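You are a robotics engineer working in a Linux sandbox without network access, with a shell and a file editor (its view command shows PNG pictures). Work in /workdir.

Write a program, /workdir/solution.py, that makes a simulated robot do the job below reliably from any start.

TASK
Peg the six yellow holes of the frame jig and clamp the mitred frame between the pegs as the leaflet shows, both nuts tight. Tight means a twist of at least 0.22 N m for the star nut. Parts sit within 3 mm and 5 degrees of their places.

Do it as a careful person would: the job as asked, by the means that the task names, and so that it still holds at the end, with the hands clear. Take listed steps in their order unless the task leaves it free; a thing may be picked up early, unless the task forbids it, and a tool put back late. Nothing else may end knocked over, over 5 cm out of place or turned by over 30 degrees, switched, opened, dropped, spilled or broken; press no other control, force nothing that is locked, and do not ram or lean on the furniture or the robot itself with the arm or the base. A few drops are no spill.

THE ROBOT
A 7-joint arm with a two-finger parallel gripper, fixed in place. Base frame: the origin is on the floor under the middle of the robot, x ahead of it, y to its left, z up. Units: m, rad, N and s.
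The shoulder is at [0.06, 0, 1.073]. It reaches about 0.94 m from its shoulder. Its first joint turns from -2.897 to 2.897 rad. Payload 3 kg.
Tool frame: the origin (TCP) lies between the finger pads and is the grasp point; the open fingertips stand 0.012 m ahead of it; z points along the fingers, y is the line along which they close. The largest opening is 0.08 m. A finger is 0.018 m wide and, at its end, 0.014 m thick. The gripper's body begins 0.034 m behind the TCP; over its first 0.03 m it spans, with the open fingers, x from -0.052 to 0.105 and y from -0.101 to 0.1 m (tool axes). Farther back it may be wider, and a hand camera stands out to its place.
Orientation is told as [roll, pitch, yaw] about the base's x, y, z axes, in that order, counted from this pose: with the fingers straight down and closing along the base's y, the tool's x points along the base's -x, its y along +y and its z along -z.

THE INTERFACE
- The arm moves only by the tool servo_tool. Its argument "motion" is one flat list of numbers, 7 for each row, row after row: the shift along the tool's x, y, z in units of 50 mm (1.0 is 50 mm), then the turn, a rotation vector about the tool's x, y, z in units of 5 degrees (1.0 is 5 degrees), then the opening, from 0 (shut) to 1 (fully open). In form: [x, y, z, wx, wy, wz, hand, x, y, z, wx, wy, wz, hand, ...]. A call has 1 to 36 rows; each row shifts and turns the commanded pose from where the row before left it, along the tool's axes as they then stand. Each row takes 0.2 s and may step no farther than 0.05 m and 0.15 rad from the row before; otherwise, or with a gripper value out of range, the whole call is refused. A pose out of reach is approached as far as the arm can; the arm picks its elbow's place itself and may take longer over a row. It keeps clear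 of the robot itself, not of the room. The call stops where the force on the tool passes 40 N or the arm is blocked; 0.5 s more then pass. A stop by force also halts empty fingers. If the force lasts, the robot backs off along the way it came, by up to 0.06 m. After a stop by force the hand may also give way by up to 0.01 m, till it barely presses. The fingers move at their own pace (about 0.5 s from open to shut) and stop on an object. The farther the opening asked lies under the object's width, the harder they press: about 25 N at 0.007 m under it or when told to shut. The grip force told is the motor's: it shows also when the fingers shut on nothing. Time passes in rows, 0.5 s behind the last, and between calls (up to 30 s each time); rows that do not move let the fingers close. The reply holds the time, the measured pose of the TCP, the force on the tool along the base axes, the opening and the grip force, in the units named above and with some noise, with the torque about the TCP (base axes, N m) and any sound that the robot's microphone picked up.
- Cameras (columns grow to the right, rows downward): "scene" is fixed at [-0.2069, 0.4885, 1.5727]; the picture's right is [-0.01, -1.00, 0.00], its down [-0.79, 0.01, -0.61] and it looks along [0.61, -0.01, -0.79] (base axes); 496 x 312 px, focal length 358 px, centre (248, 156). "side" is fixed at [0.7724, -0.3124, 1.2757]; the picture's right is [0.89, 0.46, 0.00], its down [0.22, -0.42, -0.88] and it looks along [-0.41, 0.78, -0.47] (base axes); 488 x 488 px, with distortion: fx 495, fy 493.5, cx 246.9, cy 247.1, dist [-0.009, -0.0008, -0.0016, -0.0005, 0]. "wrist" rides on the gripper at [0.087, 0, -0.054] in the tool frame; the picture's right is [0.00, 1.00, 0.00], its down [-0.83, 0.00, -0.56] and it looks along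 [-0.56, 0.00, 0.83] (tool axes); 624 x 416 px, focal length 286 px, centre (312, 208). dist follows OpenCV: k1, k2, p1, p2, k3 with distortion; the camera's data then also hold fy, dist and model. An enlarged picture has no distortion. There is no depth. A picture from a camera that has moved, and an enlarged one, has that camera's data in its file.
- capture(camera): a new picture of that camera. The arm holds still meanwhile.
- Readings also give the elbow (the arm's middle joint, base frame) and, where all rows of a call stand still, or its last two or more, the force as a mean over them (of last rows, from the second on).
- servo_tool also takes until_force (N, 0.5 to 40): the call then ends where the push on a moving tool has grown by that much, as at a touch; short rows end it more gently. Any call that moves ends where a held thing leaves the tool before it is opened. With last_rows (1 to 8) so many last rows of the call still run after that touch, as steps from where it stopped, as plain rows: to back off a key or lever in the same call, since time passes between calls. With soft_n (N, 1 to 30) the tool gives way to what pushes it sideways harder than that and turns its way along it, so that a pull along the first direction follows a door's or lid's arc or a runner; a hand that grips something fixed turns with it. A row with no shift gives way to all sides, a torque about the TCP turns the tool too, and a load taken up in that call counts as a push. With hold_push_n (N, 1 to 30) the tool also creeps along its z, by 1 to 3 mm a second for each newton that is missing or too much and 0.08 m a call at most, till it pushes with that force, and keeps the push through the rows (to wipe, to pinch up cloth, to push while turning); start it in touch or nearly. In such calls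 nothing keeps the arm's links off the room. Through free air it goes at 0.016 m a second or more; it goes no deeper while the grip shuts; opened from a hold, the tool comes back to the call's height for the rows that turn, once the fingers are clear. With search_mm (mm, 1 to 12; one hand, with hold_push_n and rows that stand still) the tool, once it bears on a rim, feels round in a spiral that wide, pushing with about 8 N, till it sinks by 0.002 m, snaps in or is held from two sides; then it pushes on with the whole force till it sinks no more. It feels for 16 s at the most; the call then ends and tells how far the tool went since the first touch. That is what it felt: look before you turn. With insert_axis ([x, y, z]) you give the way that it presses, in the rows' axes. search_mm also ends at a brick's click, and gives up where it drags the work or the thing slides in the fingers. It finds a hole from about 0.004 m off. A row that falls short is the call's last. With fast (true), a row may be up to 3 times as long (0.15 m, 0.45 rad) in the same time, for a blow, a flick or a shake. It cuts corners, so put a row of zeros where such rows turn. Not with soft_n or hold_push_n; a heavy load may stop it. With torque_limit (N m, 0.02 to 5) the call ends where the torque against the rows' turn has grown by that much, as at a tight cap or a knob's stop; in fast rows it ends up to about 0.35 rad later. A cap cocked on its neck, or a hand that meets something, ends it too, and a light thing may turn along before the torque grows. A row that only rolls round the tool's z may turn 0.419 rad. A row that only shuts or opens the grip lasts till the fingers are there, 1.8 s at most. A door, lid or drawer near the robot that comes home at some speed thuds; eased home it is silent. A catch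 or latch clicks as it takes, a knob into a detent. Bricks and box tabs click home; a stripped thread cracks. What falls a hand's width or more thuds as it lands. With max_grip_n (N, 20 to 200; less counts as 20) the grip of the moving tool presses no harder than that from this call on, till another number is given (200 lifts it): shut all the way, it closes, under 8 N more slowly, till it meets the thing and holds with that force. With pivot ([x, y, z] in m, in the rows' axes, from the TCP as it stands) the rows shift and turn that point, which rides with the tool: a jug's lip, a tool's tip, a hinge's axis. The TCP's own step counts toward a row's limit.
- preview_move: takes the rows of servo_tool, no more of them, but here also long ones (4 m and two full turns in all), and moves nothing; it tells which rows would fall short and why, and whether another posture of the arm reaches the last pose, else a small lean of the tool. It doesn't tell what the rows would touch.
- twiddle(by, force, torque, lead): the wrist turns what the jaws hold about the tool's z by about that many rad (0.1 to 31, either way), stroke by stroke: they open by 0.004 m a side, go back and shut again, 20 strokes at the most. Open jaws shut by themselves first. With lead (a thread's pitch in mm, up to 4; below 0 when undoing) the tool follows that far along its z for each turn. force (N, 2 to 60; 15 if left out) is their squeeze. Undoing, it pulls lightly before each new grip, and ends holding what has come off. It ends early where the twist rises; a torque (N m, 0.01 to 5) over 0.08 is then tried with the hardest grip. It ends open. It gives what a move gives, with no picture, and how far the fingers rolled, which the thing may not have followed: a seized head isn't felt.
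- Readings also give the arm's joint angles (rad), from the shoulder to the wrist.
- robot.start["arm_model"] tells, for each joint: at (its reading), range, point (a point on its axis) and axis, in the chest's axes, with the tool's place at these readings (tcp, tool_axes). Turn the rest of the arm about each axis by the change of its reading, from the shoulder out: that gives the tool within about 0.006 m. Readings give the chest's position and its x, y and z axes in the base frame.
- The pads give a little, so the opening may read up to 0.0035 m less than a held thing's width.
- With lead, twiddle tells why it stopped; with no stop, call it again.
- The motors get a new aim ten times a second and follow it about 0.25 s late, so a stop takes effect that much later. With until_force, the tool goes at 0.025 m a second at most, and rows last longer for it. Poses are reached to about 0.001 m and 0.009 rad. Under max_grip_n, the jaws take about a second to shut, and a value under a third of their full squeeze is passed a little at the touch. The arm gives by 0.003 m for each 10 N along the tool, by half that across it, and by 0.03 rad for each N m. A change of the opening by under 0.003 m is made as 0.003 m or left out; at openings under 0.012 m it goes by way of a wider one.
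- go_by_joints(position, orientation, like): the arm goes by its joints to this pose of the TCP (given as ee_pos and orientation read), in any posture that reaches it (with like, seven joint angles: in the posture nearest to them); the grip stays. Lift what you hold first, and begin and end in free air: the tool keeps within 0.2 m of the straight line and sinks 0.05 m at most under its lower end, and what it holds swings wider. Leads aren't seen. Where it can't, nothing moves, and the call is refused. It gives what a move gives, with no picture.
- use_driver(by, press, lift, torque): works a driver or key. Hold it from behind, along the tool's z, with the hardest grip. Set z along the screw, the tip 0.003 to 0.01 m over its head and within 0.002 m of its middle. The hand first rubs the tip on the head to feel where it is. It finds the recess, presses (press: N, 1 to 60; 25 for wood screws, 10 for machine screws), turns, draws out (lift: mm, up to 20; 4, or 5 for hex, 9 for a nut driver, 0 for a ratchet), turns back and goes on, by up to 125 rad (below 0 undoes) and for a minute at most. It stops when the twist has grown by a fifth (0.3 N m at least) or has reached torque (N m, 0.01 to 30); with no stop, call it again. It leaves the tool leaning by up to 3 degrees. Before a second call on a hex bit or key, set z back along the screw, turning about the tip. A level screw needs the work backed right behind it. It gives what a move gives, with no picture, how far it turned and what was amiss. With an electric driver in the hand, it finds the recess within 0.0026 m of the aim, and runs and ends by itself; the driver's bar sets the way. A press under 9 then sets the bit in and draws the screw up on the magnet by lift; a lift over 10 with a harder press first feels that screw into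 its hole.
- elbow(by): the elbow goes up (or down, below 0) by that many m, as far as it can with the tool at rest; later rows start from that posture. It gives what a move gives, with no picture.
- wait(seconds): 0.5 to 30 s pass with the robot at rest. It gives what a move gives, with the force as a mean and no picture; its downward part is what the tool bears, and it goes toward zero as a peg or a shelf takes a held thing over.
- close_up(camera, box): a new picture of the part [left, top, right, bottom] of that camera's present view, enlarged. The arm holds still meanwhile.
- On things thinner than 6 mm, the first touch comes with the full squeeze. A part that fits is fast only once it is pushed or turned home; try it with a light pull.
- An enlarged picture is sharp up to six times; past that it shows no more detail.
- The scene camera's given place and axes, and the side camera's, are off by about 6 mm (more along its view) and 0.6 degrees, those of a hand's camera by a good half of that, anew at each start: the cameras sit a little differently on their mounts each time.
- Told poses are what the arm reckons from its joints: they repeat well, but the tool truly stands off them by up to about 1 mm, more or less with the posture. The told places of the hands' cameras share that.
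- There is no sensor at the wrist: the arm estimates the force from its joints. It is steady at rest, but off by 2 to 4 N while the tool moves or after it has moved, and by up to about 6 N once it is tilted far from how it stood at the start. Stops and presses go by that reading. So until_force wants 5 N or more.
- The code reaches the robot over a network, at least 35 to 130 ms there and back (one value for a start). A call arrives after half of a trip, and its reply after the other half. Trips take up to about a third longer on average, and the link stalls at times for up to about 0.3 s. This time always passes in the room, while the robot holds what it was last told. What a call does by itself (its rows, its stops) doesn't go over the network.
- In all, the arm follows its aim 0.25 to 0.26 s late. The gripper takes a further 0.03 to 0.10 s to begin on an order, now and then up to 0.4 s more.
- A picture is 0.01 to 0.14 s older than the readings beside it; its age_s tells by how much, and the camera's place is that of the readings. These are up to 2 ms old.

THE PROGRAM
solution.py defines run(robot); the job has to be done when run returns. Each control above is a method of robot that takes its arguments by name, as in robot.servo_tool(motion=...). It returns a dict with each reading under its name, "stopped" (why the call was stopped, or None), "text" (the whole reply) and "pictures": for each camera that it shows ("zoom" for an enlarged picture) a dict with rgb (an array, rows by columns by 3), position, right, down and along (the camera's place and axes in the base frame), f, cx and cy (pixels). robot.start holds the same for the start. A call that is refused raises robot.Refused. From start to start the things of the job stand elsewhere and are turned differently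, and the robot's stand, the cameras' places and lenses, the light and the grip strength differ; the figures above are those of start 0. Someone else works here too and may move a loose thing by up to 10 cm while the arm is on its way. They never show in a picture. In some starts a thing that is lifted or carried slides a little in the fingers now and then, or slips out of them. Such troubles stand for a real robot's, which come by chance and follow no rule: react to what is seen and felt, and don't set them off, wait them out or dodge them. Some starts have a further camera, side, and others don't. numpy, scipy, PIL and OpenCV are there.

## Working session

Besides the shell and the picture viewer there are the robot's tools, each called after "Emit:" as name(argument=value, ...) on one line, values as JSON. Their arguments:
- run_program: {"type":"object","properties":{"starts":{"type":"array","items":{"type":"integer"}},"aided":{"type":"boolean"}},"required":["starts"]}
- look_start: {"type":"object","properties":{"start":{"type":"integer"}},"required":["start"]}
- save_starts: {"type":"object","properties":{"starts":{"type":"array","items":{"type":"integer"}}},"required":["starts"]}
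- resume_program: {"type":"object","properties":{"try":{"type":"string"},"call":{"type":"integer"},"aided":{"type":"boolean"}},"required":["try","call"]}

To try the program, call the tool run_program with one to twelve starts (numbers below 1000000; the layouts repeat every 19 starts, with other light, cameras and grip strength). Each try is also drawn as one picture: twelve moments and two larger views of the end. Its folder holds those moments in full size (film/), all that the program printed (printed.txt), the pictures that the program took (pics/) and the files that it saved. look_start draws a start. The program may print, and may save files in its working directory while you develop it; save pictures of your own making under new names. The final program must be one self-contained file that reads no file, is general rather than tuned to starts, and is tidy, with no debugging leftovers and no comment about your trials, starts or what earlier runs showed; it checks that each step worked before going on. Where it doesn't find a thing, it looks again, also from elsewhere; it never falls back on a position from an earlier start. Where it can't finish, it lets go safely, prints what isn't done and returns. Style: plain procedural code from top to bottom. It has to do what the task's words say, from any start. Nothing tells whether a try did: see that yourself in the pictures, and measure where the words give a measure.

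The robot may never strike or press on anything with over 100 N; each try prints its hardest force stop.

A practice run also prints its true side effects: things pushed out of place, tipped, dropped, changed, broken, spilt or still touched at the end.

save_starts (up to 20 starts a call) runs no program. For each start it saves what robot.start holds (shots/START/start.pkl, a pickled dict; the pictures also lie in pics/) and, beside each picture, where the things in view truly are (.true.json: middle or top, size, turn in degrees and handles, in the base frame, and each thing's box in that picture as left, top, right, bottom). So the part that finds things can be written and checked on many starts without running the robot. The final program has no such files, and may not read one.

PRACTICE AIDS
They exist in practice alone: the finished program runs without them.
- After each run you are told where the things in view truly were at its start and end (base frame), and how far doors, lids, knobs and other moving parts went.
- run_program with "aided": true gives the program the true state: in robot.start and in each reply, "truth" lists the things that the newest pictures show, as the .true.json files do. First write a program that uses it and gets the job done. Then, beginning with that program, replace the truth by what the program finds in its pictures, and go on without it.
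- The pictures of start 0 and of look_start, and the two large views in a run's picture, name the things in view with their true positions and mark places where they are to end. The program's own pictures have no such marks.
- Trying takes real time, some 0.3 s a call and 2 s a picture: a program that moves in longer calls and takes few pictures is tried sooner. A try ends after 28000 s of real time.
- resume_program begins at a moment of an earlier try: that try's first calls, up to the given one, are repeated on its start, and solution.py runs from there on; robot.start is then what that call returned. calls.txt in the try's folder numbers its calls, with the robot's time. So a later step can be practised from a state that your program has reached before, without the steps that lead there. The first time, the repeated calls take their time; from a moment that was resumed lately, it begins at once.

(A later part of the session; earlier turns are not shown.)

Emit:
run_program(starts=[0,1,2,3,4,5,6,7,8,9])

```text
start 0: the program ran to its end; ended at 21 s after 16 calls; force stops 0; side effects: none; picture: runs/009_start0/film.png
truly, at the start (base frame, m): locating peg middle [0.226, 0.488, 0.772], turned -45.0 degrees; locating peg middle [0.26, 0.522, 0.772], turned -45.0 degrees; locating peg middle [0.294, 0.556, 0.772], turned -45.0 degrees; locating peg middle [0.328, 0.59, 0.772], turned -45.0 degrees; locating peg middle [0.362, 0.624, 0.772], turned -45.0 degrees; locating peg middle [0.396, 0.658, 0.772], turned -45.0 degrees; long mitred tube middle [0.461, 0.684, 0.75], turned 133.0 degrees; long mitred tube middle [0.321, 0.763, 0.75], turned 36.0 degrees; short mitred tube middle [0.259, 0.613, 0.75], turned 46.0 degrees; short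 mitred tube middle [0.165, 0.628, 0.75], turned 51.0 degrees; clamp bridge middle [0.504, 0.244, 0.748], turned -119.0 degrees; clamp bridge middle [0.577, 0.161, 0.748], turned -21.0 degrees; star nut middle [0.633, 0.364, 0.751], turned -34.0 degrees; star nut middle [0.695, 0.306, 0.751], turned -74.0 degrees
truly, at the end (base frame, m): locating peg middle [0.226, 0.488, 0.772], turned -45.0 degrees; locating peg middle [0.26, 0.522, 0.772], turned -45.0 degrees; locating peg middle [0.294, 0.556, 0.772], turned -45.0 degrees; locating peg middle [0.328, 0.59, 0.772], turned -45.0 degrees; locating peg middle [0.362, 0.624, 0.772], turned -45.0 degrees; locating peg middle [0.396, 0.658, 0.772], turned -45.0 degrees; long mitred tube middle [0.461, 0.684, 0.75], turned 133.0 degrees; long mitred tube middle [0.321, 0.763, 0.75], turned 36.0 degrees; short mitred tube middle [0.259, 0.613, 0.75], turned 46.0 degrees; short mitred tube middle [0.165, 0.628, 0.75], turned 51.0 degrees; clamp bridge middle [0.504, 0.244, 0.748], turned -119.0 degrees; clamp bridge middle [0.577, 0.161, 0.748], turned -21.0 degrees; star nut middle [0.633, 0.364, 0.751], turned -34.0 degrees; star nut middle [0.695, 0.306, 0.751], turned -74.0 degrees; pointed upright middle [0.659, 0.15, 0.752], turned -45.0 degrees; leaflet middle [0.672, 0.722, 0.873], turned -49.0 degrees
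truly, parts that move: left fixture clamp lever turns from 0 (shut) to 98 (open) degrees: 98 at the start, 98 to 98 on the way, 98 at the end
True [ 0.44   0.455  0.962 -0.     0.35   0.78 ] [ 0.0001 -0.001  -0.0001  0.002   0.001   0.0024] [0.836, 0.45, 0.033, 1.686, 0.017, 1.354, 0.082]
True [ 0.562  0.225  1.02  -0.     0.35   0.78 ] [-0.0003  0.0001  0.0005  0.002  -0.001   0.0004] [0.564, 0.253, -0.113, 1.829, -0.084, 1.395, -0.304]
True [0.663 0.325 0.983 0.    0.05  0.78 ] [0.     0.     0.     0.     0.004  0.0024] [0.583, 0.531, -0.106, 1.536, 0.042, 1.127, -0.311]
True [0.487 0.503 0.983 0.    0.05  0.78 ] [-0.0003  0.0005 -0.0004 -0.002   0.002  -0.0006] [0.855, 0.447, 0.014, 1.667, -0.003, 1.079, 0.091]
True [0.29  0.702 0.983 0.    0.05  0.78 ] [-0.0004  0.     -0.0007 -0.002   0.002  -0.0006] [1.168, 0.733, 0.12, 1.204, -0.061, 1.253, 0.501]
True [ 0.19   0.602  1.02  -0.     0.35   0.78 ] [ 0.      0.0008 -0.0006 -0.002   0.001  -0.0046] [1.169, 0.445, 0.164, 1.557, 0.11, 1.447, 0.524]
True [ 0.367  0.524  0.955  0.     0.15  -0.52 ] [-0.0001  0.0006 -0.0004 -0.     -0.     -0.0016] [1.072, 0.312, -0.066, 1.965, 0.222, 0.883, 1.388]
True [0.516 0.387 0.955 0.    0.15  2.28 ] [-0.      0.0001 -0.0002  0.      0.002   0.0014] [0.649, 0.288, 0.094, 2.004, -0.234, 0.869, -1.389]
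[0.46324322 0.44900013 0.78072597] -0.7849208776265436 [0.0001319  0.00293225 0.00177722] [-0.00221862  0.00501691  0.00253485]

start 1: the program ran to its end; ended at 20 s after 16 calls; force stops 0; side effects: none; picture: runs/009_start1/film.png
truly, at the start (base frame, m): locating peg middle [0.262, 0.382, 0.772], turned -45.0 degrees; locating peg middle [0.296, 0.416, 0.772], turned -45.0 degrees; locating peg middle [0.33, 0.45, 0.772], turned -45.0 degrees; locating peg middle [0.363, 0.484, 0.772], turned -45.0 degrees; locating peg middle [0.397, 0.518, 0.772], turned -45.0 degrees; locating peg middle [0.431, 0.552, 0.772], turned -45.0 degrees; long mitred tube middle [0.363, 0.566, 0.75], turned 46.0 degrees; long mitred tube middle [0.307, 0.606, 0.75], turned -151.0 degrees; short mitred tube middle [0.231, 0.445, 0.75], turned 52.0 degrees; short mitred tube middle [0.168, 0.475, 0.75], turned -127.0 degrees; clamp bridge middle [0.628, 0.485, 0.748], turned -170.0 degrees; clamp bridge middle [0.452, 0.155, 0.748], turned 30.0 degrees; star nut middle [0.564, 0.177, 0.751], turned -161.0 degrees; star nut middle [0.747, 0.25, 0.751], turned -10.0 degrees
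truly, at the end (base frame, m): locating peg middle [0.262, 0.382, 0.772], turned -45.0 degrees; locating peg middle [0.296, 0.416, 0.772], turned -45.0 degrees; locating peg middle [0.33, 0.45, 0.772], turned -45.0 degrees; locating peg middle [0.363, 0.484, 0.772], turned -45.0 degrees; locating peg middle [0.397, 0.518, 0.772], turned -45.0 degrees; locating peg middle [0.431, 0.552, 0.772], turned -45.0 degrees; long mitred tube middle [0.363, 0.566, 0.75], turned 46.0 degrees; long mitred tube middle [0.307, 0.606, 0.75], turned -151.0 degrees; short mitred tube middle [0.231, 0.445, 0.75], turned 52.0 degrees; short mitred tube middle [0.168, 0.475, 0.75], turned -127.0 degrees; clamp bridge middle [0.628, 0.485, 0.748], turned -170.0 degrees; clamp bridge middle [0.452, 0.155, 0.748], turned 30.0 degrees; star nut middle [0.564, 0.177, 0.751], turned -161.0 degrees; star nut middle [0.747, 0.25, 0.751], turned -10.0 degrees; pointed upright middle [0.695, 0.044, 0.752], turned -45.0 degrees; pointed upright middle [0.737, 0.002, 0.752], turned -45.0 degrees
truly, parts that move: left fixture clamp lever turns from 0 (shut) to 98 (open) degrees: 98 at the start, 98 to 98 on the way, 98 at the end; left fixture clamp plunger slides from -1 (shut) to 14 (open) mm: 12.1 at the start, 12.1 to 12.1 on the way, 12.1 at the end
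True [0.489 0.333 0.956 0.    0.35  0.789] [-0.0001 -0.0003 -0.0005  0.002   0.001   0.0013] [0.703, 0.314, -0.033, 1.911, -0.031, 1.267, -0.105]
True [0.614 0.104 1.014 0.    0.35  0.789] [ 0.0004 -0.0006  0.0003  0.002   0.001   0.0003] [0.424, 0.279, -0.197, 1.815, -0.131, 1.353, -0.517]
True [ 0.714  0.205  0.978 -0.     0.05   0.789] [ 0.0001  0.0007 -0.0001 -0.003   0.002  -0.0017] [0.44, 0.534, -0.159, 1.55, 0.059, 1.108, -0.513]
True [ 0.536  0.381  0.978 -0.     0.05   0.789] [-0.     -0.0003  0.0004 -0.005   0.001  -0.0017] [0.709, 0.305, -0.035, 1.897, 0.0, 0.988, -0.112]
True [ 0.338  0.578  0.978 -0.     0.05   0.789] [ 0.0002  0.0004  0.0007  0.     -0.003  -0.0037] [0.998, 0.398, 0.136, 1.761, -0.042, 1.031, 0.363]
True [0.238 0.478 1.014 0.    0.35  0.789] [ 0.0002 -0.0005  0.0009  0.004  -0.001   0.0033] [0.976, 0.134, 0.199, 2.007, 0.108, 1.328, 0.342]
True [ 0.415  0.401  0.95   0.     0.15  -0.511] [ 0.0007 -0.0002  0.0001 -0.004   0.002   0.0023] [0.81, 0.147, 0.002, 2.211, 0.197, 0.836, 1.182]
True [0.566 0.266 0.95  0.    0.15  2.289] [ 0.0007 -0.0002  0.0001 -0.002   0.      0.0013] [0.497, 0.211, 0.017, 2.138, -0.216, 0.773, -1.623]
[0.49857716 0.34367338 0.77981519] -0.7907307280301886 [ 0.00179772 -0.00268823  0.00679829] [ 0.00366685 -0.00278033  0.00539203]

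start 2: the program ran to its end; ended at 22 s after 16 calls; force stops 0; side effects: none; picture: runs/009_start2/film.png
truly, at the start (base frame, m): locating peg middle [0.262, 0.523, 0.772], turned -45.0 degrees; locating peg middle [0.296, 0.557, 0.772], turned -45.0 degrees; locating peg middle [0.33, 0.591, 0.772], turned -45.0 degrees; locating peg middle [0.363, 0.625, 0.772], turned -45.0 degrees; locating peg middle [0.397, 0.659, 0.772], turned -45.0 degrees; locating peg middle [0.431, 0.693, 0.772], turned -45.0 degrees; long mitred tube middle [0.355, 0.688, 0.75], turned 46.0 degrees; long mitred tube middle [0.298, 0.714, 0.75], turned 30.0 degrees; short mitred tube middle [0.372, 0.358, 0.75], turned 160.0 degrees; short mitred tube middle [0.202, 0.612, 0.75], turned 107.0 degrees; clamp bridge middle [0.69, 0.478, 0.748], turned -42.0 degrees; clamp bridge middle [0.648, 0.566, 0.748], turned 35.0 degrees; star nut middle [0.596, 0.331, 0.751], turned -62.0 degrees; star nut middle [0.664, 0.252, 0.751], turned -58.0 degrees; left fixture clamp lever middle [0.782, 0.06, 0.892], turned to 98.0 degrees (shut 0.0, open 98.0); pointed upright middle [0.695, 0.186, 0.752], turned -45.0 degrees
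truly, at the end (base frame, m): locating peg middle [0.262, 0.523, 0.772], turned -45.0 degrees; locating peg middle [0.296, 0.557, 0.772], turned -45.0 degrees; locating peg middle [0.33, 0.591, 0.772], turned -45.0 degrees; locating peg middle [0.363, 0.625, 0.772], turned -45.0 degrees; locating peg middle [0.397, 0.659, 0.772], turned -45.0 degrees; locating peg middle [0.431, 0.693, 0.772], turned -45.0 degrees; long mitred tube middle [0.355, 0.688, 0.75], turned 46.0 degrees; long mitred tube middle [0.298, 0.714, 0.75], turned 30.0 degrees; short mitred tube middle [0.372, 0.358, 0.75], turned 160.0 degrees; short mitred tube middle [0.202, 0.612, 0.75], turned 107.0 degrees; clamp bridge middle [0.69, 0.478, 0.748], turned -42.0 degrees; clamp bridge middle [0.648, 0.566, 0.748], turned 35.0 degrees; star nut middle [0.596, 0.331, 0.751], turned -62.0 degrees; star nut middle [0.664, 0.252, 0.751], turned -58.0 degrees; pointed upright middle [0.695, 0.186, 0.752], turned -45.0 degrees; pointed upright middle [0.737, 0.143, 0.752], turned -45.0 degrees
truly, parts that move: left fixture clamp lever turns from 0 (shut) to 98 (open) degrees: 98 at the start, 98 to 98 on the way, 98 at the end; left fixture clamp plunger slides from -1 (shut) to 14 (open) mm: 12.1 at the start, 12.1 to 12.1 on the way, 12.1 at the end
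True [0.492 0.47  0.969 0.    0.35  0.788] [-0.0004 -0.0003 -0.0005  0.004   0.002   0.0011] [0.705, 0.6, 0.154, 1.431, -0.063, 1.466, 0.077]
True [0.617 0.241 1.027 0.    0.35  0.788] [ 0.0009 -0.0006  0.0005  0.     -0.003  -0.0009] [0.419, 0.422, 0.031, 1.557, -0.126, 1.494, -0.307]
True [ 0.717  0.341  0.99  -0.     0.05   0.788] [-0.0005 -0.0001 -0.0007 -0.004   0.004  -0.0009] [0.464, 0.735, 0.03, 1.18, -0.04, 1.278, -0.288]
True [ 0.54   0.518  0.99  -0.     0.05   0.788] [-0.0003  0.0005 -0.0005 -0.002  -0.     -0.0009] [0.735, 0.597, 0.117, 1.412, -0.07, 1.185, 0.073]
True [ 0.341  0.715  0.99  -0.     0.05   0.788] [-0.0002  0.0004  0.0007 -0.002  -0.001  -0.0009] [1.098, 0.895, 0.182, 0.908, -0.126, 1.391, 0.454]
True [0.241 0.614 1.027 0.    0.35  0.788] [ 0.     -0.0001  0.0012  0.     -0.003  -0.0009] [1.033, 0.543, 0.269, 1.395, 0.026, 1.527, 0.494]
True [ 0.419  0.538  0.962  0.     0.15  -0.512] [ 0.0002  0.0007 -0.0002 -0.004   0.002  -0.0029] [0.93, 0.419, 0.021, 1.778, 0.173, 0.972, 1.363]
True [0.569 0.403 0.962 0.    0.15  2.288] [-0.0007  0.0001 -0.0009 -0.002  -0.      0.0001] [0.482, 0.424, 0.248, 1.791, -0.309, 0.958, -1.4]
[0.49935059 0.48222844 0.77922168] -0.7832966448835905 [0.00089575 0.00112147 0.00365268] [-0.00201508  0.00209136 -0.00214643]

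start 3: the program ran to its end; ended at 23 s after 16 calls; force stops 0; side effects: none; picture: runs/009_start3/film.png
truly, at the start (base frame, m): locating peg middle [0.262, 0.453, 0.772], turned -45.0 degrees; locating peg middle [0.296, 0.486, 0.772], turned -45.0 degrees; locating peg middle [0.33, 0.52, 0.772], turned -45.0 degrees; locating peg middle [0.363, 0.554, 0.772], turned -45.0 degrees; locating peg middle [0.397, 0.588, 0.772], turned -45.0 degrees; locating peg middle [0.431, 0.622, 0.772], turned -45.0 degrees; long mitred tube middle [0.371, 0.645, 0.75], turned 48.0 degrees; long mitred tube middle [0.241, 0.657, 0.75], turned -134.0 degrees; short mitred tube middle [0.337, 0.355, 0.75], turned -22.0 degrees; short mitred tube middle [0.228, 0.536, 0.75], turned 14.0 degrees; clamp bridge middle [0.685, 0.485, 0.748], turned -135.0 degrees; clamp bridge middle [0.487, 0.224, 0.748], turned 45.0 degrees; star nut middle [0.636, 0.28, 0.751], turned -34.0 degrees; star nut middle [0.749, 0.383, 0.751], turned 46.0 degrees; pointed upright middle [0.695, 0.115, 0.752], turned -45.0 degrees
truly, at the end (base frame, m): locating peg middle [0.262, 0.453, 0.772], turned -45.0 degrees; locating peg middle [0.296, 0.486, 0.772], turned -45.0 degrees; locating peg middle [0.33, 0.52, 0.772], turned -45.0 degrees; locating peg middle [0.363, 0.554, 0.772], turned -45.0 degrees; locating peg middle [0.397, 0.588, 0.772], turned -45.0 degrees; locating peg middle [0.431, 0.622, 0.772], turned -45.0 degrees; long mitred tube middle [0.371, 0.645, 0.75], turned 48.0 degrees; long mitred tube middle [0.241, 0.657, 0.75], turned -134.0 degrees; short mitred tube middle [0.337, 0.355, 0.75], turned -22.0 degrees; short mitred tube middle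 [0.228, 0.536, 0.75], turned 14.0 degrees; clamp bridge middle [0.685, 0.485, 0.748], turned -135.0 degrees; clamp bridge middle [0.487, 0.224, 0.748], turned 45.0 degrees; star nut middle [0.636, 0.28, 0.751], turned -34.0 degrees; star nut middle [0.749, 0.383, 0.751], turned 46.0 degrees; pointed upright middle [0.695, 0.115, 0.752], turned -45.0 degrees; leaflet middle [0.771, 0.631, 0.873], turned -51.0 degrees
truly, parts that move: left fixture clamp lever turns from 0 (shut) to 98 (open) degrees: 98 at the start, 98 to 98 on the way, 98 at the end
True [ 0.495  0.417  0.974 -0.     0.35   0.784] [-0.0006 -0.0003 -0.0008  0.      0.004  -0.0001] [0.646, 0.473, 0.145, 1.623, -0.065, 1.405, 0.024]
True [ 0.618  0.187  1.032 -0.     0.35   0.784] [ 0.0004 -0.0001  0.0001  0.002   0.002  -0.0021] [0.367, 0.354, 0.002, 1.648, -0.138, 1.464, -0.375]
True [0.719 0.287 0.996 0.    0.05  0.784] [ 0.0003  0.0001 -0.0001  0.002   0.001   0.0009] [0.377, 0.639, 0.052, 1.326, -0.051, 1.225, -0.347]
True [0.542 0.464 0.996 0.    0.05  0.784] [ 0.0005  0.0002  0.0004  0.002  -0.001   0.0009] [0.674, 0.466, 0.11, 1.606, -0.054, 1.122, 0.012]
True [0.345 0.662 0.996 0.    0.05  0.784] [-0.0004 -0.0002 -0.0005 -0.     -0.001   0.0009] [1.007, 0.653, 0.213, 1.319, -0.117, 1.229, 0.438]
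True [ 0.244  0.562  1.032 -0.     0.35   0.784] [-0.0002  0.0002 -0.     -0.002  -0.004  -0.0021] [0.96, 0.37, 0.29, 1.646, 0.049, 1.452, 0.452]
True [ 0.421  0.485  0.968 -0.     0.15  -0.516] [ 0.0003  0.0001  0.0002  0.     -0.      0.0049] [0.843, 0.295, 0.056, 1.95, 0.166, 0.929, 1.307]
True [0.571 0.349 0.968 0.    0.15  2.284] [ 0.0004 -0.0002  0.0003 -0.002   0.004   0.0009] [0.442, 0.323, 0.206, 1.925, -0.278, 0.904, -1.478]
[0.50153495 0.41202613 0.78825366] -0.7879445423830321 [-0.00195881 -0.00294103 -0.00077288] [-0.00111896  0.00095345 -0.00630533]

start 4: the program ran to its end; ended at 22 s after 16 calls; force stops 0; side effects: none; picture: runs/009_start4/film.png
truly, at the start (base frame, m): locating peg middle [0.226, 0.417, 0.772], turned -45.0 degrees; locating peg middle [0.26, 0.451, 0.772], turned -45.0 degrees; locating peg middle [0.294, 0.485, 0.772], turned -45.0 degrees; locating peg middle [0.328, 0.519, 0.772], turned -45.0 degrees; locating peg middle [0.362, 0.553, 0.772], turned -45.0 degrees; locating peg middle [0.396, 0.587, 0.772], turned -45.0 degrees; long mitred tube middle [0.563, 0.541, 0.75], turned 135.0 degrees; long mitred tube middle [0.269, 0.618, 0.75], turned -122.0 degrees; short mitred tube middle [0.297, 0.321, 0.75], turned -81.0 degrees; short mitred tube middle [0.185, 0.517, 0.75], turned 140.0 degrees; clamp bridge middle [0.584, 0.147, 0.748], turned 14.0 degrees; clamp bridge middle [0.496, 0.188, 0.748], turned -44.0 degrees; star nut middle [0.636, 0.406, 0.751], turned 47.0 degrees; star nut middle [0.648, 0.281, 0.751], turned -17.0 degrees; grill rod middle [0.124, 0.583, 0.76], turned 45.0 degrees; grill rod middle [0.095, 0.612, 0.76], turned 45.0 degrees
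truly, at the end (base frame, m): locating peg middle [0.226, 0.417, 0.772], turned -45.0 degrees; locating peg middle [0.26, 0.451, 0.772], turned -45.0 degrees; locating peg middle [0.294, 0.485, 0.772], turned -45.0 degrees; locating peg middle [0.328, 0.519, 0.772], turned -45.0 degrees; locating peg middle [0.362, 0.553, 0.772], turned -45.0 degrees; locating peg middle [0.396, 0.587, 0.772], turned -45.0 degrees; long mitred tube middle [0.563, 0.541, 0.75], turned 135.0 degrees; long mitred tube middle [0.269, 0.618, 0.75], turned -122.0 degrees; short mitred tube middle [0.297, 0.321, 0.75], turned -81.0 degrees; short mitred tube middle [0.185, 0.517, 0.75], turned 140.0 degrees; clamp bridge middle [0.584, 0.147, 0.748], turned 14.0 degrees; clamp bridge middle [0.496, 0.188, 0.748], turned -44.0 degrees; star nut middle [0.636, 0.406, 0.751], turned 47.0 degrees; star nut middle [0.648, 0.281, 0.751], turned -17.0 degrees; pointed upright middle [0.659, 0.08, 0.752], turned -45.0 degrees; leaflet middle [0.738, 0.575, 0.873], turned -48.0 degrees
truly, parts that move: left fixture clamp lever turns from 0 (shut) to 98 (open) degrees: 98 at the start, 98 to 98 on the way, 98 at the end; left fixture clamp plunger slides from -1 (shut) to 14 (open) mm: 12.1 at the start, 12.1 to 12.1 on the way, 12.1 at the end
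True [0.457 0.38  0.955 0.    0.35  0.79 ] [ 0.0002  0.0001 -0.0003  0.002   0.003   0.0037] [1.084, 0.356, -0.347, 1.878, 0.105, 1.285, -0.106]
True [0.582 0.151 1.013 0.    0.35  0.79 ] [-0.0003 -0.0007 -0.0002 -0.      0.003   0.0027] [0.838, 0.262, -0.546, 1.888, -0.033, 1.34, -0.492]
True [0.682 0.252 0.977 0.    0.05  0.79 ] [-0.0002 -0.0008 -0.0002  0.002   0.004   0.0007] [0.745, 0.527, -0.429, 1.618, 0.213, 1.098, -0.531]
True [0.504 0.428 0.977 0.    0.05  0.79 ] [-0.0001  0.0005 -0.0002  0.      0.001  -0.0013] [1.089, 0.347, -0.353, 1.868, 0.138, 1.002, -0.112]
True [0.305 0.625 0.977 0.    0.05  0.79 ] [ 0.0012 -0.0004  0.      0.002   0.001  -0.0033] [1.374, 0.497, -0.218, 1.62, 0.141, 1.084, 0.321]
True [0.205 0.524 1.013 0.    0.35  0.79 ] [ 0.0001  0.0009 -0.0002 -0.     -0.004  -0.0033] [1.396, 0.23, -0.159, 1.883, 0.188, 1.349, 0.377]
True [ 0.383  0.448  0.949  0.     0.15  -0.51 ] [ 0.001   0.0008 -0.0001  0.      0.     -0.0003] [1.328, 0.204, -0.426, 2.159, 0.314, 0.843, 1.204]
True [0.534 0.313 0.949 0.    0.15  2.29 ] [ 0.0009  0.0007 -0.0001 -0.003   0.002   0.0017] [0.899, 0.218, -0.29, 2.143, -0.127, 0.775, -1.585]
[0.46399632 0.37841651 0.7804515 ] -0.7860398302004519 [-0.00010707  0.00377704  0.0033613 ] [ 0.00280702 -0.00926787 -0.00243667]

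start 5: the program ran to its end; ended at 21 s after 16 calls; force stops 0; side effects: none; picture: runs/009_start5/film.png
truly, at the start (base frame, m): locating peg middle [0.297, 0.488, 0.772], turned -45.0 degrees; locating peg middle [0.331, 0.522, 0.772], turned -45.0 degrees; locating peg middle [0.365, 0.556, 0.772], turned -45.0 degrees; locating peg middle [0.399, 0.59, 0.772], turned -45.0 degrees; locating peg middle [0.433, 0.624, 0.772], turned -45.0 degrees; locating peg middle [0.467, 0.658, 0.772], turned -45.0 degrees; long mitred tube middle [0.46, 0.742, 0.75], turned 45.0 degrees; long mitred tube middle [0.392, 0.749, 0.75], turned 56.0 degrees; short mitred tube middle [0.263, 0.53, 0.75], turned 49.0 degrees; short mitred tube middle [0.226, 0.582, 0.75], turned 34.0 degrees; clamp bridge middle [0.504, 0.253, 0.748], turned 50.0 degrees; clamp bridge middle [0.79, 0.399, 0.748], turned -52.0 degrees; star nut middle [0.672, 0.318, 0.751], turned -42.0 degrees; star nut middle [0.764, 0.264, 0.751], turned 29.0 degrees; pointed upright middle [0.73, 0.15, 0.752], turned -45.0 degrees; left fixture clamp lever middle [0.818, 0.024, 0.892], turned to 98.0 degrees (shut 0.0, open 98.0)
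truly, at the end (base frame, m): locating peg middle [0.297, 0.488, 0.772], turned -45.0 degrees; locating peg middle [0.331, 0.522, 0.772], turned -45.0 degrees; locating peg middle [0.365, 0.556, 0.772], turned -45.0 degrees; locating peg middle [0.399, 0.59, 0.772], turned -45.0 degrees; locating peg middle [0.433, 0.624, 0.772], turned -45.0 degrees; locating peg middle [0.467, 0.658, 0.772], turned -45.0 degrees; long mitred tube middle [0.46, 0.742, 0.75], turned 45.0 degrees; long mitred tube middle [0.392, 0.749, 0.75], turned 56.0 degrees; short mitred tube middle [0.263, 0.53, 0.75], turned 49.0 degrees; short mitred tube middle [0.226, 0.582, 0.75], turned 34.0 degrees; clamp bridge middle [0.504, 0.253, 0.748], turned 50.0 degrees; clamp bridge middle [0.79, 0.399, 0.748], turned -52.0 degrees; star nut middle [0.672, 0.318, 0.751], turned -42.0 degrees; star nut middle [0.764, 0.264, 0.751], turned 29.0 degrees; pointed upright middle [0.73, 0.15, 0.752], turned -45.0 degrees; leaflet middle [0.813, 0.638, 0.873], turned -45.0 degrees
truly, parts that move: left fixture clamp lever turns from 0 (shut) to 98 (open) degrees: 98 at the start, 98 to 98 on the way, 98 at the end
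True [ 0.525  0.44   0.953 -0.     0.35   0.782] [-0.0002  0.0008 -0.0004 -0.003  -0.001  -0.0005] [0.642, 0.623, 0.157, 1.438, -0.094, 1.438, 0.033]
True [ 0.648  0.21   1.011 -0.     0.35   0.782] [ 0.0004  0.0002 -0.0005 -0.002  -0.003  -0.0045] [0.354, 0.489, 0.038, 1.499, -0.15, 1.478, -0.349]
True [0.749 0.31  0.975 0.    0.05  0.782] [-0.0004  0.0003 -0.0003  0.006  -0.002   0.0045] [0.375, 0.817, 0.086, 1.079, -0.079, 1.297, -0.328]
True [0.572 0.488 0.975 0.    0.05  0.782] [-0.0002 -0.0005  0.0002  0.002  -0.003   0.0005] [0.635, 0.616, 0.162, 1.428, -0.101, 1.154, 0.031]
True [0.375 0.686 0.975 0.    0.05  0.782] [-0.0001 -0.0007 -0.0004  0.002  -0.003   0.0005] [0.997, 0.82, 0.229, 1.093, -0.154, 1.29, 0.421]
True [ 0.274  0.586  1.011 -0.     0.35   0.782] [ 0.0005  0.0001  0.0004  0.002  -0.001   0.0015] [0.932, 0.504, 0.309, 1.501, 0.002, 1.471, 0.445]
True [ 0.451  0.508  0.947  0.     0.15  -0.518] [0.0001 0.0001 0.0001 0.     0.004  0.0015] [0.864, 0.428, 0.017, 1.806, 0.178, 0.942, 1.29]
True [0.601 0.373 0.947 0.    0.15  2.282] [0.0001 0.0004 0.0001 0.004  0.     0.0005] [0.386, 0.471, 0.283, 1.765, -0.346, 0.944, -1.436]
[0.53421179 0.44878444 0.7788802 ] -0.7908075678984189 [-0.00209561  0.0025023   0.0053068 ] [-0.0019914  -0.00574588  0.00583935]

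start 6: the program ran to its end; ended at 23 s after 16 calls; force stops 0; side effects: none; picture: runs/009_start6/film.png
truly, at the start (base frame, m): locating peg middle [0.191, 0.453, 0.772], turned -45.0 degrees; locating peg middle [0.225, 0.486, 0.772], turned -45.0 degrees; locating peg middle [0.259, 0.52, 0.772], turned -45.0 degrees; locating peg middle [0.293, 0.554, 0.772], turned -45.0 degrees; locating peg middle [0.327, 0.588, 0.772], turned -45.0 degrees; locating peg middle [0.361, 0.622, 0.772], turned -45.0 degrees; long mitred tube middle [0.304, 0.651, 0.75], turned 43.0 degrees; long mitred tube middle [0.277, 0.708, 0.75], turned 42.0 degrees; short mitred tube middle [0.28, 0.333, 0.75], turned -39.0 degrees; short mitred tube middle [0.127, 0.562, 0.75], turned 59.0 degrees; clamp bridge middle [0.734, 0.281, 0.748], turned -123.0 degrees; clamp bridge middle [0.382, 0.242, 0.748], turned 79.0 degrees; star nut middle [0.586, 0.286, 0.751], turned -36.0 degrees; star nut middle [0.632, 0.213, 0.751], turned -32.0 degrees; pointed upright middle [0.624, 0.115, 0.752], turned -45.0 degrees; left fixture clamp lever middle [0.712, -0.011, 0.892], turned to 98.0 degrees (shut 0.0, open 98.0)
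truly, at the end (base frame, m): locating peg middle [0.191, 0.453, 0.772], turned -45.0 degrees; locating peg middle [0.225, 0.486, 0.772], turned -45.0 degrees; locating peg middle [0.259, 0.52, 0.772], turned -45.0 degrees; locating peg middle [0.293, 0.554, 0.772], turned -45.0 degrees; locating peg middle [0.327, 0.588, 0.772], turned -45.0 degrees; locating peg middle [0.361, 0.622, 0.772], turned -45.0 degrees; long mitred tube middle [0.304, 0.651, 0.75], turned 43.0 degrees; long mitred tube middle [0.277, 0.708, 0.75], turned 42.0 degrees; short mitred tube middle [0.28, 0.333, 0.75], turned -39.0 degrees; short mitred tube middle [0.127, 0.562, 0.75], turned 59.0 degrees; clamp bridge middle [0.734, 0.281, 0.748], turned -123.0 degrees; clamp bridge middle [0.382, 0.242, 0.748], turned 79.0 degrees; star nut middle [0.586, 0.286, 0.751], turned -36.0 degrees; star nut middle [0.632, 0.213, 0.751], turned -32.0 degrees; leaflet middle [0.67, 0.553, 0.873], turned -46.0 degrees; pointed upright middle [0.624, 0.115, 0.752], turned -45.0 degrees
truly, parts that move: left fixture clamp lever turns from 0 (shut) to 98 (open) degrees: 98 at the start, 98 to 98 on the way, 98 at the end; left fixture clamp plunger slides from -1 (shut) to 14 (open) mm: 12.1 at the start, 12.1 to 12.1 on the way, 12.1 at the end
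True [0.418 0.395 0.971 0.    0.35  0.778] [0.0004 0.     0.0004 0.001  0.003  0.0003] [0.6, 0.274, 0.243, 1.934, -0.04, 1.293, 0.087]
True [0.541 0.164 1.03  0.    0.35  0.778] [-0.0001 -0.0012  0.      0.003   0.001  -0.0007] [0.33, 0.112, 0.049, 1.995, -0.14, 1.365, -0.347]
True [0.642 0.264 0.993 0.    0.05  0.778] [-0.0003  0.0004  0.0004 -0.      0.002  -0.0007] [0.351, 0.372, 0.091, 1.758, -0.058, 1.065, -0.312]
True [0.466 0.442 0.993 0.    0.05  0.778] [ 0.     -0.     -0.     -0.      0.002  -0.0007] [0.6, 0.267, 0.243, 1.92, -0.072, 1.014, 0.099]
True [0.27  0.642 0.993 0.    0.05  0.778] [ 0.0001 -0.     -0.     -0.      0.002  -0.0007] [0.981, 0.504, 0.326, 1.583, -0.145, 1.127, 0.56]
True [0.169 0.542 1.03  0.    0.35  0.778] [ 0.001  -0.0008 -0.001   0.004  -0.003  -0.0007] [0.927, 0.246, 0.417, 1.848, 0.091, 1.361, 0.539]
True [ 0.345  0.464  0.965  0.     0.15  -0.522] [ 0.0006 -0.0001 -0.0004  0.002  -0.     -0.0017] [0.78, 0.133, 0.206, 2.197, 0.168, 0.829, 1.395]
True [0.494 0.327 0.965 0.    0.15  2.278] [ 0.0006  0.0001  0.0001 -0.002   0.004   0.0033] [0.443, 0.126, 0.239, 2.208, -0.251, 0.82, -1.428]
[0.42812214 0.4134813  0.7821929 ] -0.7867326565748352 [-0.00041264 -0.00049302 -0.00536234] [-0.0038351   0.00096074 -0.00303856]

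start 7: the program ran to its end; ended at 21 s after 16 calls; force stops 0; side effects: none; picture: runs/009_start7/film.png
truly, at the start (base frame, m): locating peg middle [0.226, 0.417, 0.772], turned -45.0 degrees; locating peg middle [0.26, 0.451, 0.772], turned -45.0 degrees; locating peg middle [0.294, 0.485, 0.772], turned -45.0 degrees; locating peg middle [0.328, 0.519, 0.772], turned -45.0 degrees; locating peg middle [0.362, 0.553, 0.772], turned -45.0 degrees; locating peg middle [0.396, 0.587, 0.772], turned -45.0 degrees; long mitred tube middle [0.415, 0.695, 0.75], turned 121.0 degrees; long mitred tube middle [0.54, 0.529, 0.75], turned -81.0 degrees; short mitred tube middle [0.189, 0.474, 0.75], turned 54.0 degrees; short mitred tube middle [0.295, 0.305, 0.75], turned -51.0 degrees; clamp bridge middle [0.557, 0.17, 0.748], turned 12.0 degrees; clamp bridge middle [0.407, 0.203, 0.748], turned -8.0 degrees; star nut middle [0.682, 0.312, 0.751], turned -73.0 degrees; star nut middle [0.734, 0.254, 0.751], turned -59.0 degrees; grill rod middle [0.124, 0.583, 0.76], turned 45.0 degrees; grill rod middle [0.095, 0.612, 0.76], turned 45.0 degrees
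truly, at the end (base frame, m): locating peg middle [0.226, 0.417, 0.772], turned -45.0 degrees; locating peg middle [0.26, 0.451, 0.772], turned -45.0 degrees; locating peg middle [0.294, 0.485, 0.772], turned -45.0 degrees; locating peg middle [0.328, 0.519, 0.772], turned -45.0 degrees; locating peg middle [0.362, 0.553, 0.772], turned -45.0 degrees; locating peg middle [0.396, 0.587, 0.772], turned -45.0 degrees; long mitred tube middle [0.415, 0.695, 0.75], turned 121.0 degrees; long mitred tube middle [0.54, 0.529, 0.75], turned -81.0 degrees; short mitred tube middle [0.189, 0.474, 0.75], turned 54.0 degrees; short mitred tube middle [0.295, 0.305, 0.75], turned -51.0 degrees; clamp bridge middle [0.557, 0.17, 0.748], turned 12.0 degrees; clamp bridge middle [0.407, 0.203, 0.748], turned -8.0 degrees; star nut middle [0.682, 0.312, 0.751], turned -73.0 degrees; star nut middle [0.734, 0.254, 0.751], turned -59.0 degrees; pointed upright middle [0.659, 0.08, 0.752], turned -45.0 degrees; pointed upright middle [0.702, 0.037, 0.752], turned -45.0 degrees
truly, parts that move: left fixture clamp lever turns from 0 (shut) to 98 (open) degrees: 98 at the start, 98 to 98 on the way, 98 at the end; left fixture clamp plunger slides from -1 (shut) to 14 (open) mm: 12.1 at the start, 12.1 to 12.1 on the way, 12.1 at the end
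True [0.455 0.358 0.981 0.    0.35  0.787] [ 0.0005 -0.0003 -0.0001  0.004  -0.      0.0002] [0.677, 0.255, 0.066, 1.927, -0.03, 1.311, -0.03]
True [0.579 0.128 1.04  0.    0.35  0.787] [-0.0007  0.0006  0.0008  0.004  -0.001   0.0002] [0.408, 0.173, -0.115, 1.89, -0.143, 1.395, -0.447]
True [0.679 0.229 1.003 0.    0.05  0.787] [ 0.      0.0003  0.0003 -0.003   0.004  -0.0008] [0.466, 0.429, -0.124, 1.646, 0.028, 1.117, -0.445]
True [0.502 0.405 1.003 0.    0.05  0.787] [-0.0008  0.0006 -0.0001 -0.003   0.002  -0.0018] [0.721, 0.248, 0.024, 1.911, -0.014, 1.035, -0.031]
True [0.304 0.603 1.003 0.    0.05  0.787] [-0.0001  0.0005  0.0002 -0.     -0.001   0.0042] [1.009, 0.403, 0.199, 1.693, -0.066, 1.098, 0.435]
True [0.204 0.503 1.04  0.    0.35  0.787] [ 0.0001  0.0005 -0.0004  0.002  -0.001  -0.0018] [0.984, 0.147, 0.265, 1.934, 0.12, 1.381, 0.426]
True [ 0.381  0.426  0.975  0.     0.15  -0.513] [ 0.0005 -0.0001 -0.0005 -0.005  -0.002   0.0022] [0.812, 0.094, 0.077, 2.211, 0.182, 0.874, 1.281]
True [0.532 0.291 0.975 0.    0.15  2.287] [-0.0005 -0.0002 -0.0005 -0.004   0.      0.0012] [0.487, 0.126, 0.101, 2.183, -0.22, 0.822, -1.552]
[0.46351231 0.37780199 0.77899559] -0.7810711789361817 [ 0.00135181 -0.0028476   0.00269572] [ 0.00011811 -0.00061797  0.00206705]

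start 8: the program ran to its end; ended at 20 s after 16 calls; force stops 0; side effects: none; picture: runs/009_start8/film.png
truly, at the start (base frame, m): locating peg middle [0.226, 0.417, 0.772], turned -45.0 degrees; locating peg middle [0.26, 0.451, 0.772], turned -45.0 degrees; locating peg middle [0.294, 0.485, 0.772], turned -45.0 degrees; locating peg middle [0.328, 0.519, 0.772], turned -45.0 degrees; locating peg middle [0.362, 0.553, 0.772], turned -45.0 degrees; locating peg middle [0.396, 0.587, 0.772], turned -45.0 degrees; long mitred tube middle [0.317, 0.603, 0.75], turned 49.0 degrees; long mitred tube middle [0.282, 0.655, 0.75], turned 32.0 degrees; short mitred tube middle [0.172, 0.477, 0.75], turned 51.0 degrees; short mitred tube middle [0.157, 0.542, 0.75], turned -135.0 degrees; clamp bridge middle [0.584, 0.086, 0.748], turned -60.0 degrees; clamp bridge middle [0.548, 0.189, 0.748], turned 5.0 degrees; star nut middle [0.639, 0.267, 0.751], turned -23.0 degrees; star nut middle [0.73, 0.227, 0.751], turned -46.0 degrees; grill rod middle [0.124, 0.583, 0.76], turned 45.0 degrees; grill rod middle [0.095, 0.612, 0.76], turned 45.0 degrees
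truly, at the end (base frame, m): locating peg middle [0.226, 0.417, 0.772], turned -45.0 degrees; locating peg middle [0.26, 0.451, 0.772], turned -45.0 degrees; locating peg middle [0.294, 0.485, 0.772], turned -45.0 degrees; locating peg middle [0.328, 0.519, 0.772], turned -45.0 degrees; locating peg middle [0.362, 0.553, 0.772], turned -45.0 degrees; locating peg middle [0.396, 0.587, 0.772], turned -45.0 degrees; long mitred tube middle [0.317, 0.603, 0.75], turned 49.0 degrees; long mitred tube middle [0.282, 0.655, 0.75], turned 32.0 degrees; short mitred tube middle [0.172, 0.477, 0.75], turned 51.0 degrees; short mitred tube middle [0.157, 0.542, 0.75], turned -135.0 degrees; clamp bridge middle [0.584, 0.086, 0.748], turned -60.0 degrees; clamp bridge middle [0.548, 0.189, 0.748], turned 5.0 degrees; star nut middle [0.639, 0.267, 0.751], turned -23.0 degrees; star nut middle [0.73, 0.227, 0.751], turned -46.0 degrees; pointed upright middle [0.659, 0.08, 0.752], turned -45.0 degrees; leaflet middle [0.606, 0.641, 0.873], turned -51.0 degrees
truly, parts that move: left fixture clamp lever turns from 0 (shut) to 98 (open) degrees: 98 at the start, 98 to 98 on the way, 98 at the end
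True [0.453 0.38  0.967 0.    0.35  0.78 ] [ 0.0002  0.0002 -0.0002  0.002   0.006   0.0022] [1.162, 0.344, -0.431, 1.874, 0.129, 1.312, -0.108]
True [0.576 0.15  1.025 0.    0.35  0.78 ] [-0.0005 -0.0006 -0.0001 -0.004  -0.001   0.0002] [0.92, 0.236, -0.628, 1.901, -0.03, 1.358, -0.487]
True [ 0.677  0.25   0.989 -0.     0.05   0.78 ] [ 0.0002  0.0002 -0.0001  0.002   0.006   0.0002] [0.81, 0.513, -0.504, 1.625, 0.243, 1.122, -0.539]
True [ 0.501  0.427  0.989 -0.     0.05   0.78 ] [ 0.0002  0.0007  0.     -0.002   0.002  -0.0028] [1.162, 0.335, -0.428, 1.862, 0.157, 1.03, -0.11]
True [ 0.304  0.626  0.989 -0.     0.05   0.78 ] [-0.0002  0.0004 -0.0003  0.      0.002  -0.0028] [1.428, 0.497, -0.283, 1.597, 0.171, 1.119, 0.319]
True [0.203 0.527 1.025 0.    0.35  0.78 ] [ 0.0002 -0.0001  0.0001  0.002  -0.002   0.0042] [1.459, 0.223, -0.225, 1.864, 0.202, 1.379, 0.379]
True [ 0.38   0.449  0.961  0.     0.15  -0.52 ] [ 0.0002  0.0003 -0.0003  0.002   0.001   0.0002] [1.395, 0.183, -0.489, 2.159, 0.312, 0.866, 1.222]
True [0.53  0.312 0.961 0.    0.15  2.28 ] [-0.      0.0004  0.0003  0.004   0.     -0.0008] [0.979, 0.192, -0.367, 2.145, -0.112, 0.808, -1.583]
[0.46311292 0.37785428 0.7797096 ] -0.7873613861396005 [0.0009245  0.00264012 0.00048688] [-0.00666075 -0.00142015  0.0033676 ]

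start 9: the program ran to its end; ended at 23 s after 16 calls; force stops 0; side effects: none; picture: runs/009_start9/film.png
truly, at the start (base frame, m): locating peg middle [0.455, 0.235, 0.772], turned -90.0 degrees; locating peg middle [0.503, 0.235, 0.772], turned -90.0 degrees; locating peg middle [0.551, 0.235, 0.772], turned -90.0 degrees; locating peg middle [0.599, 0.235, 0.772], turned -90.0 degrees; locating peg middle [0.647, 0.235, 0.772], turned -90.0 degrees; locating peg middle [0.695, 0.235, 0.772], turned -90.0 degrees; long mitred tube middle [0.715, 0.295, 0.75], turned -168.0 degrees; long mitred tube middle [0.647, 0.369, 0.75], turned 2.0 degrees; short mitred tube middle [0.487, 0.307, 0.75], turned -13.0 degrees; short mitred tube middle [0.456, 0.106, 0.75], turned -115.0 degrees; clamp bridge middle [0.433, -0.055, 0.748], turned -20.0 degrees; clamp bridge middle [0.546, -0.183, 0.748], turned -168.0 degrees; star nut middle [0.69, -0.116, 0.751], turned 112.0 degrees; star nut middle [0.66, -0.191, 0.751], turned -111.0 degrees; grill rod middle [0.5, 0.425, 0.76], turned 0.0 degrees; grill rod middle [0.5, 0.465, 0.76], turned 0.0 degrees
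truly, at the end (base frame, m): locating peg middle [0.455, 0.235, 0.772], turned -90.0 degrees; locating peg middle [0.503, 0.235, 0.772], turned -90.0 degrees; locating peg middle [0.551, 0.235, 0.772], turned -90.0 degrees; locating peg middle [0.599, 0.235, 0.772], turned -90.0 degrees; locating peg middle [0.647, 0.235, 0.772], turned -90.0 degrees; locating peg middle [0.695, 0.235, 0.772], turned -90.0 degrees; long mitred tube middle [0.715, 0.295, 0.75], turned -168.0 degrees; long mitred tube middle [0.647, 0.369, 0.75], turned 2.0 degrees; short mitred tube middle [0.487, 0.307, 0.75], turned -13.0 degrees; short mitred tube middle [0.456, 0.106, 0.75], turned -115.0 degrees; clamp bridge middle [0.433, -0.055, 0.748], turned -20.0 degrees; clamp bridge middle [0.546, -0.183, 0.748], turned -168.0 degrees; star nut middle [0.69, -0.116, 0.751], turned 112.0 degrees; star nut middle [0.66, -0.191, 0.751], turned -111.0 degrees; leaflet middle [0.893, -0.057, 0.873], turned -103.0 degrees; pointed upright middle [0.523, -0.31, 0.752], turned -90.0 degrees
truly, parts that move: left fixture clamp lever turns from 0 (shut) to 98 (open) degrees: 98 at the start, 98 to 98 on the way, 98 at the end
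True [ 0.586  0.044  0.949 -0.     0.35   0.001] [-0.0003 -0.0007 -0.0005 -0.002   0.004  -0.0055] [0.265, 0.29, -0.202, 1.974, 0.082, 1.241, 0.023]
True [ 5.120e-01 -2.060e-01  1.008e+00 -0.000e+00  3.500e-01  1.000e-03] [ 0.0003  0.0007  0.0003  0.      0.001  -0.0035] [0.012, 0.113, -0.401, 2.065, -0.091, 1.299, -0.354]
True [ 0.654 -0.206  0.971 -0.     0.05   0.001] [-0.0002 -0.0003 -0.0002  0.     -0.001  -0.0015] [-0.03, 0.384, -0.333, 1.827, 0.126, 0.998, -0.414]
True [ 0.654  0.044  0.971 -0.     0.05   0.001] [-0.0004  0.0005  0.0006 -0.002  -0.001  -0.0015] [0.251, 0.276, -0.187, 1.965, 0.065, 0.955, 0.031]
True [ 0.653  0.324  0.971 -0.     0.05   0.001] [-0.001   0.0001  0.0003 -0.002  -0.001  -0.0015] [0.559, 0.504, -0.075, 1.611, 0.065, 1.072, 0.459]
True [ 5.110e-01  3.240e-01  1.008e+00 -0.000e+00  3.500e-01  1.000e-03] [-0.0001 -0.0003  0.0007  0.     -0.006   0.0035] [0.565, 0.251, -0.003, 1.866, 0.187, 1.323, 0.485]
True [ 0.582  0.144  0.943  0.     0.15  -1.299] [-0.0001  0.0002 -0.0004 -0.004  -0.     -0.0015] [0.449, 0.164, -0.215, 2.22, 0.264, 0.787, 1.347]
True [ 0.593 -0.058  0.943  0.     0.15   1.501] [-0.0001  0.0001 -0.0004  0.004   0.002   0.0025] [0.084, 0.145, -0.159, 2.248, -0.188, 0.761, -1.442]
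[0.59418693 0.03998111 0.78025011] -1.572197824321211 [-0.00152879  0.00268654 -0.00339559] [-0.00103447 -0.00205618  0.00317774]
```

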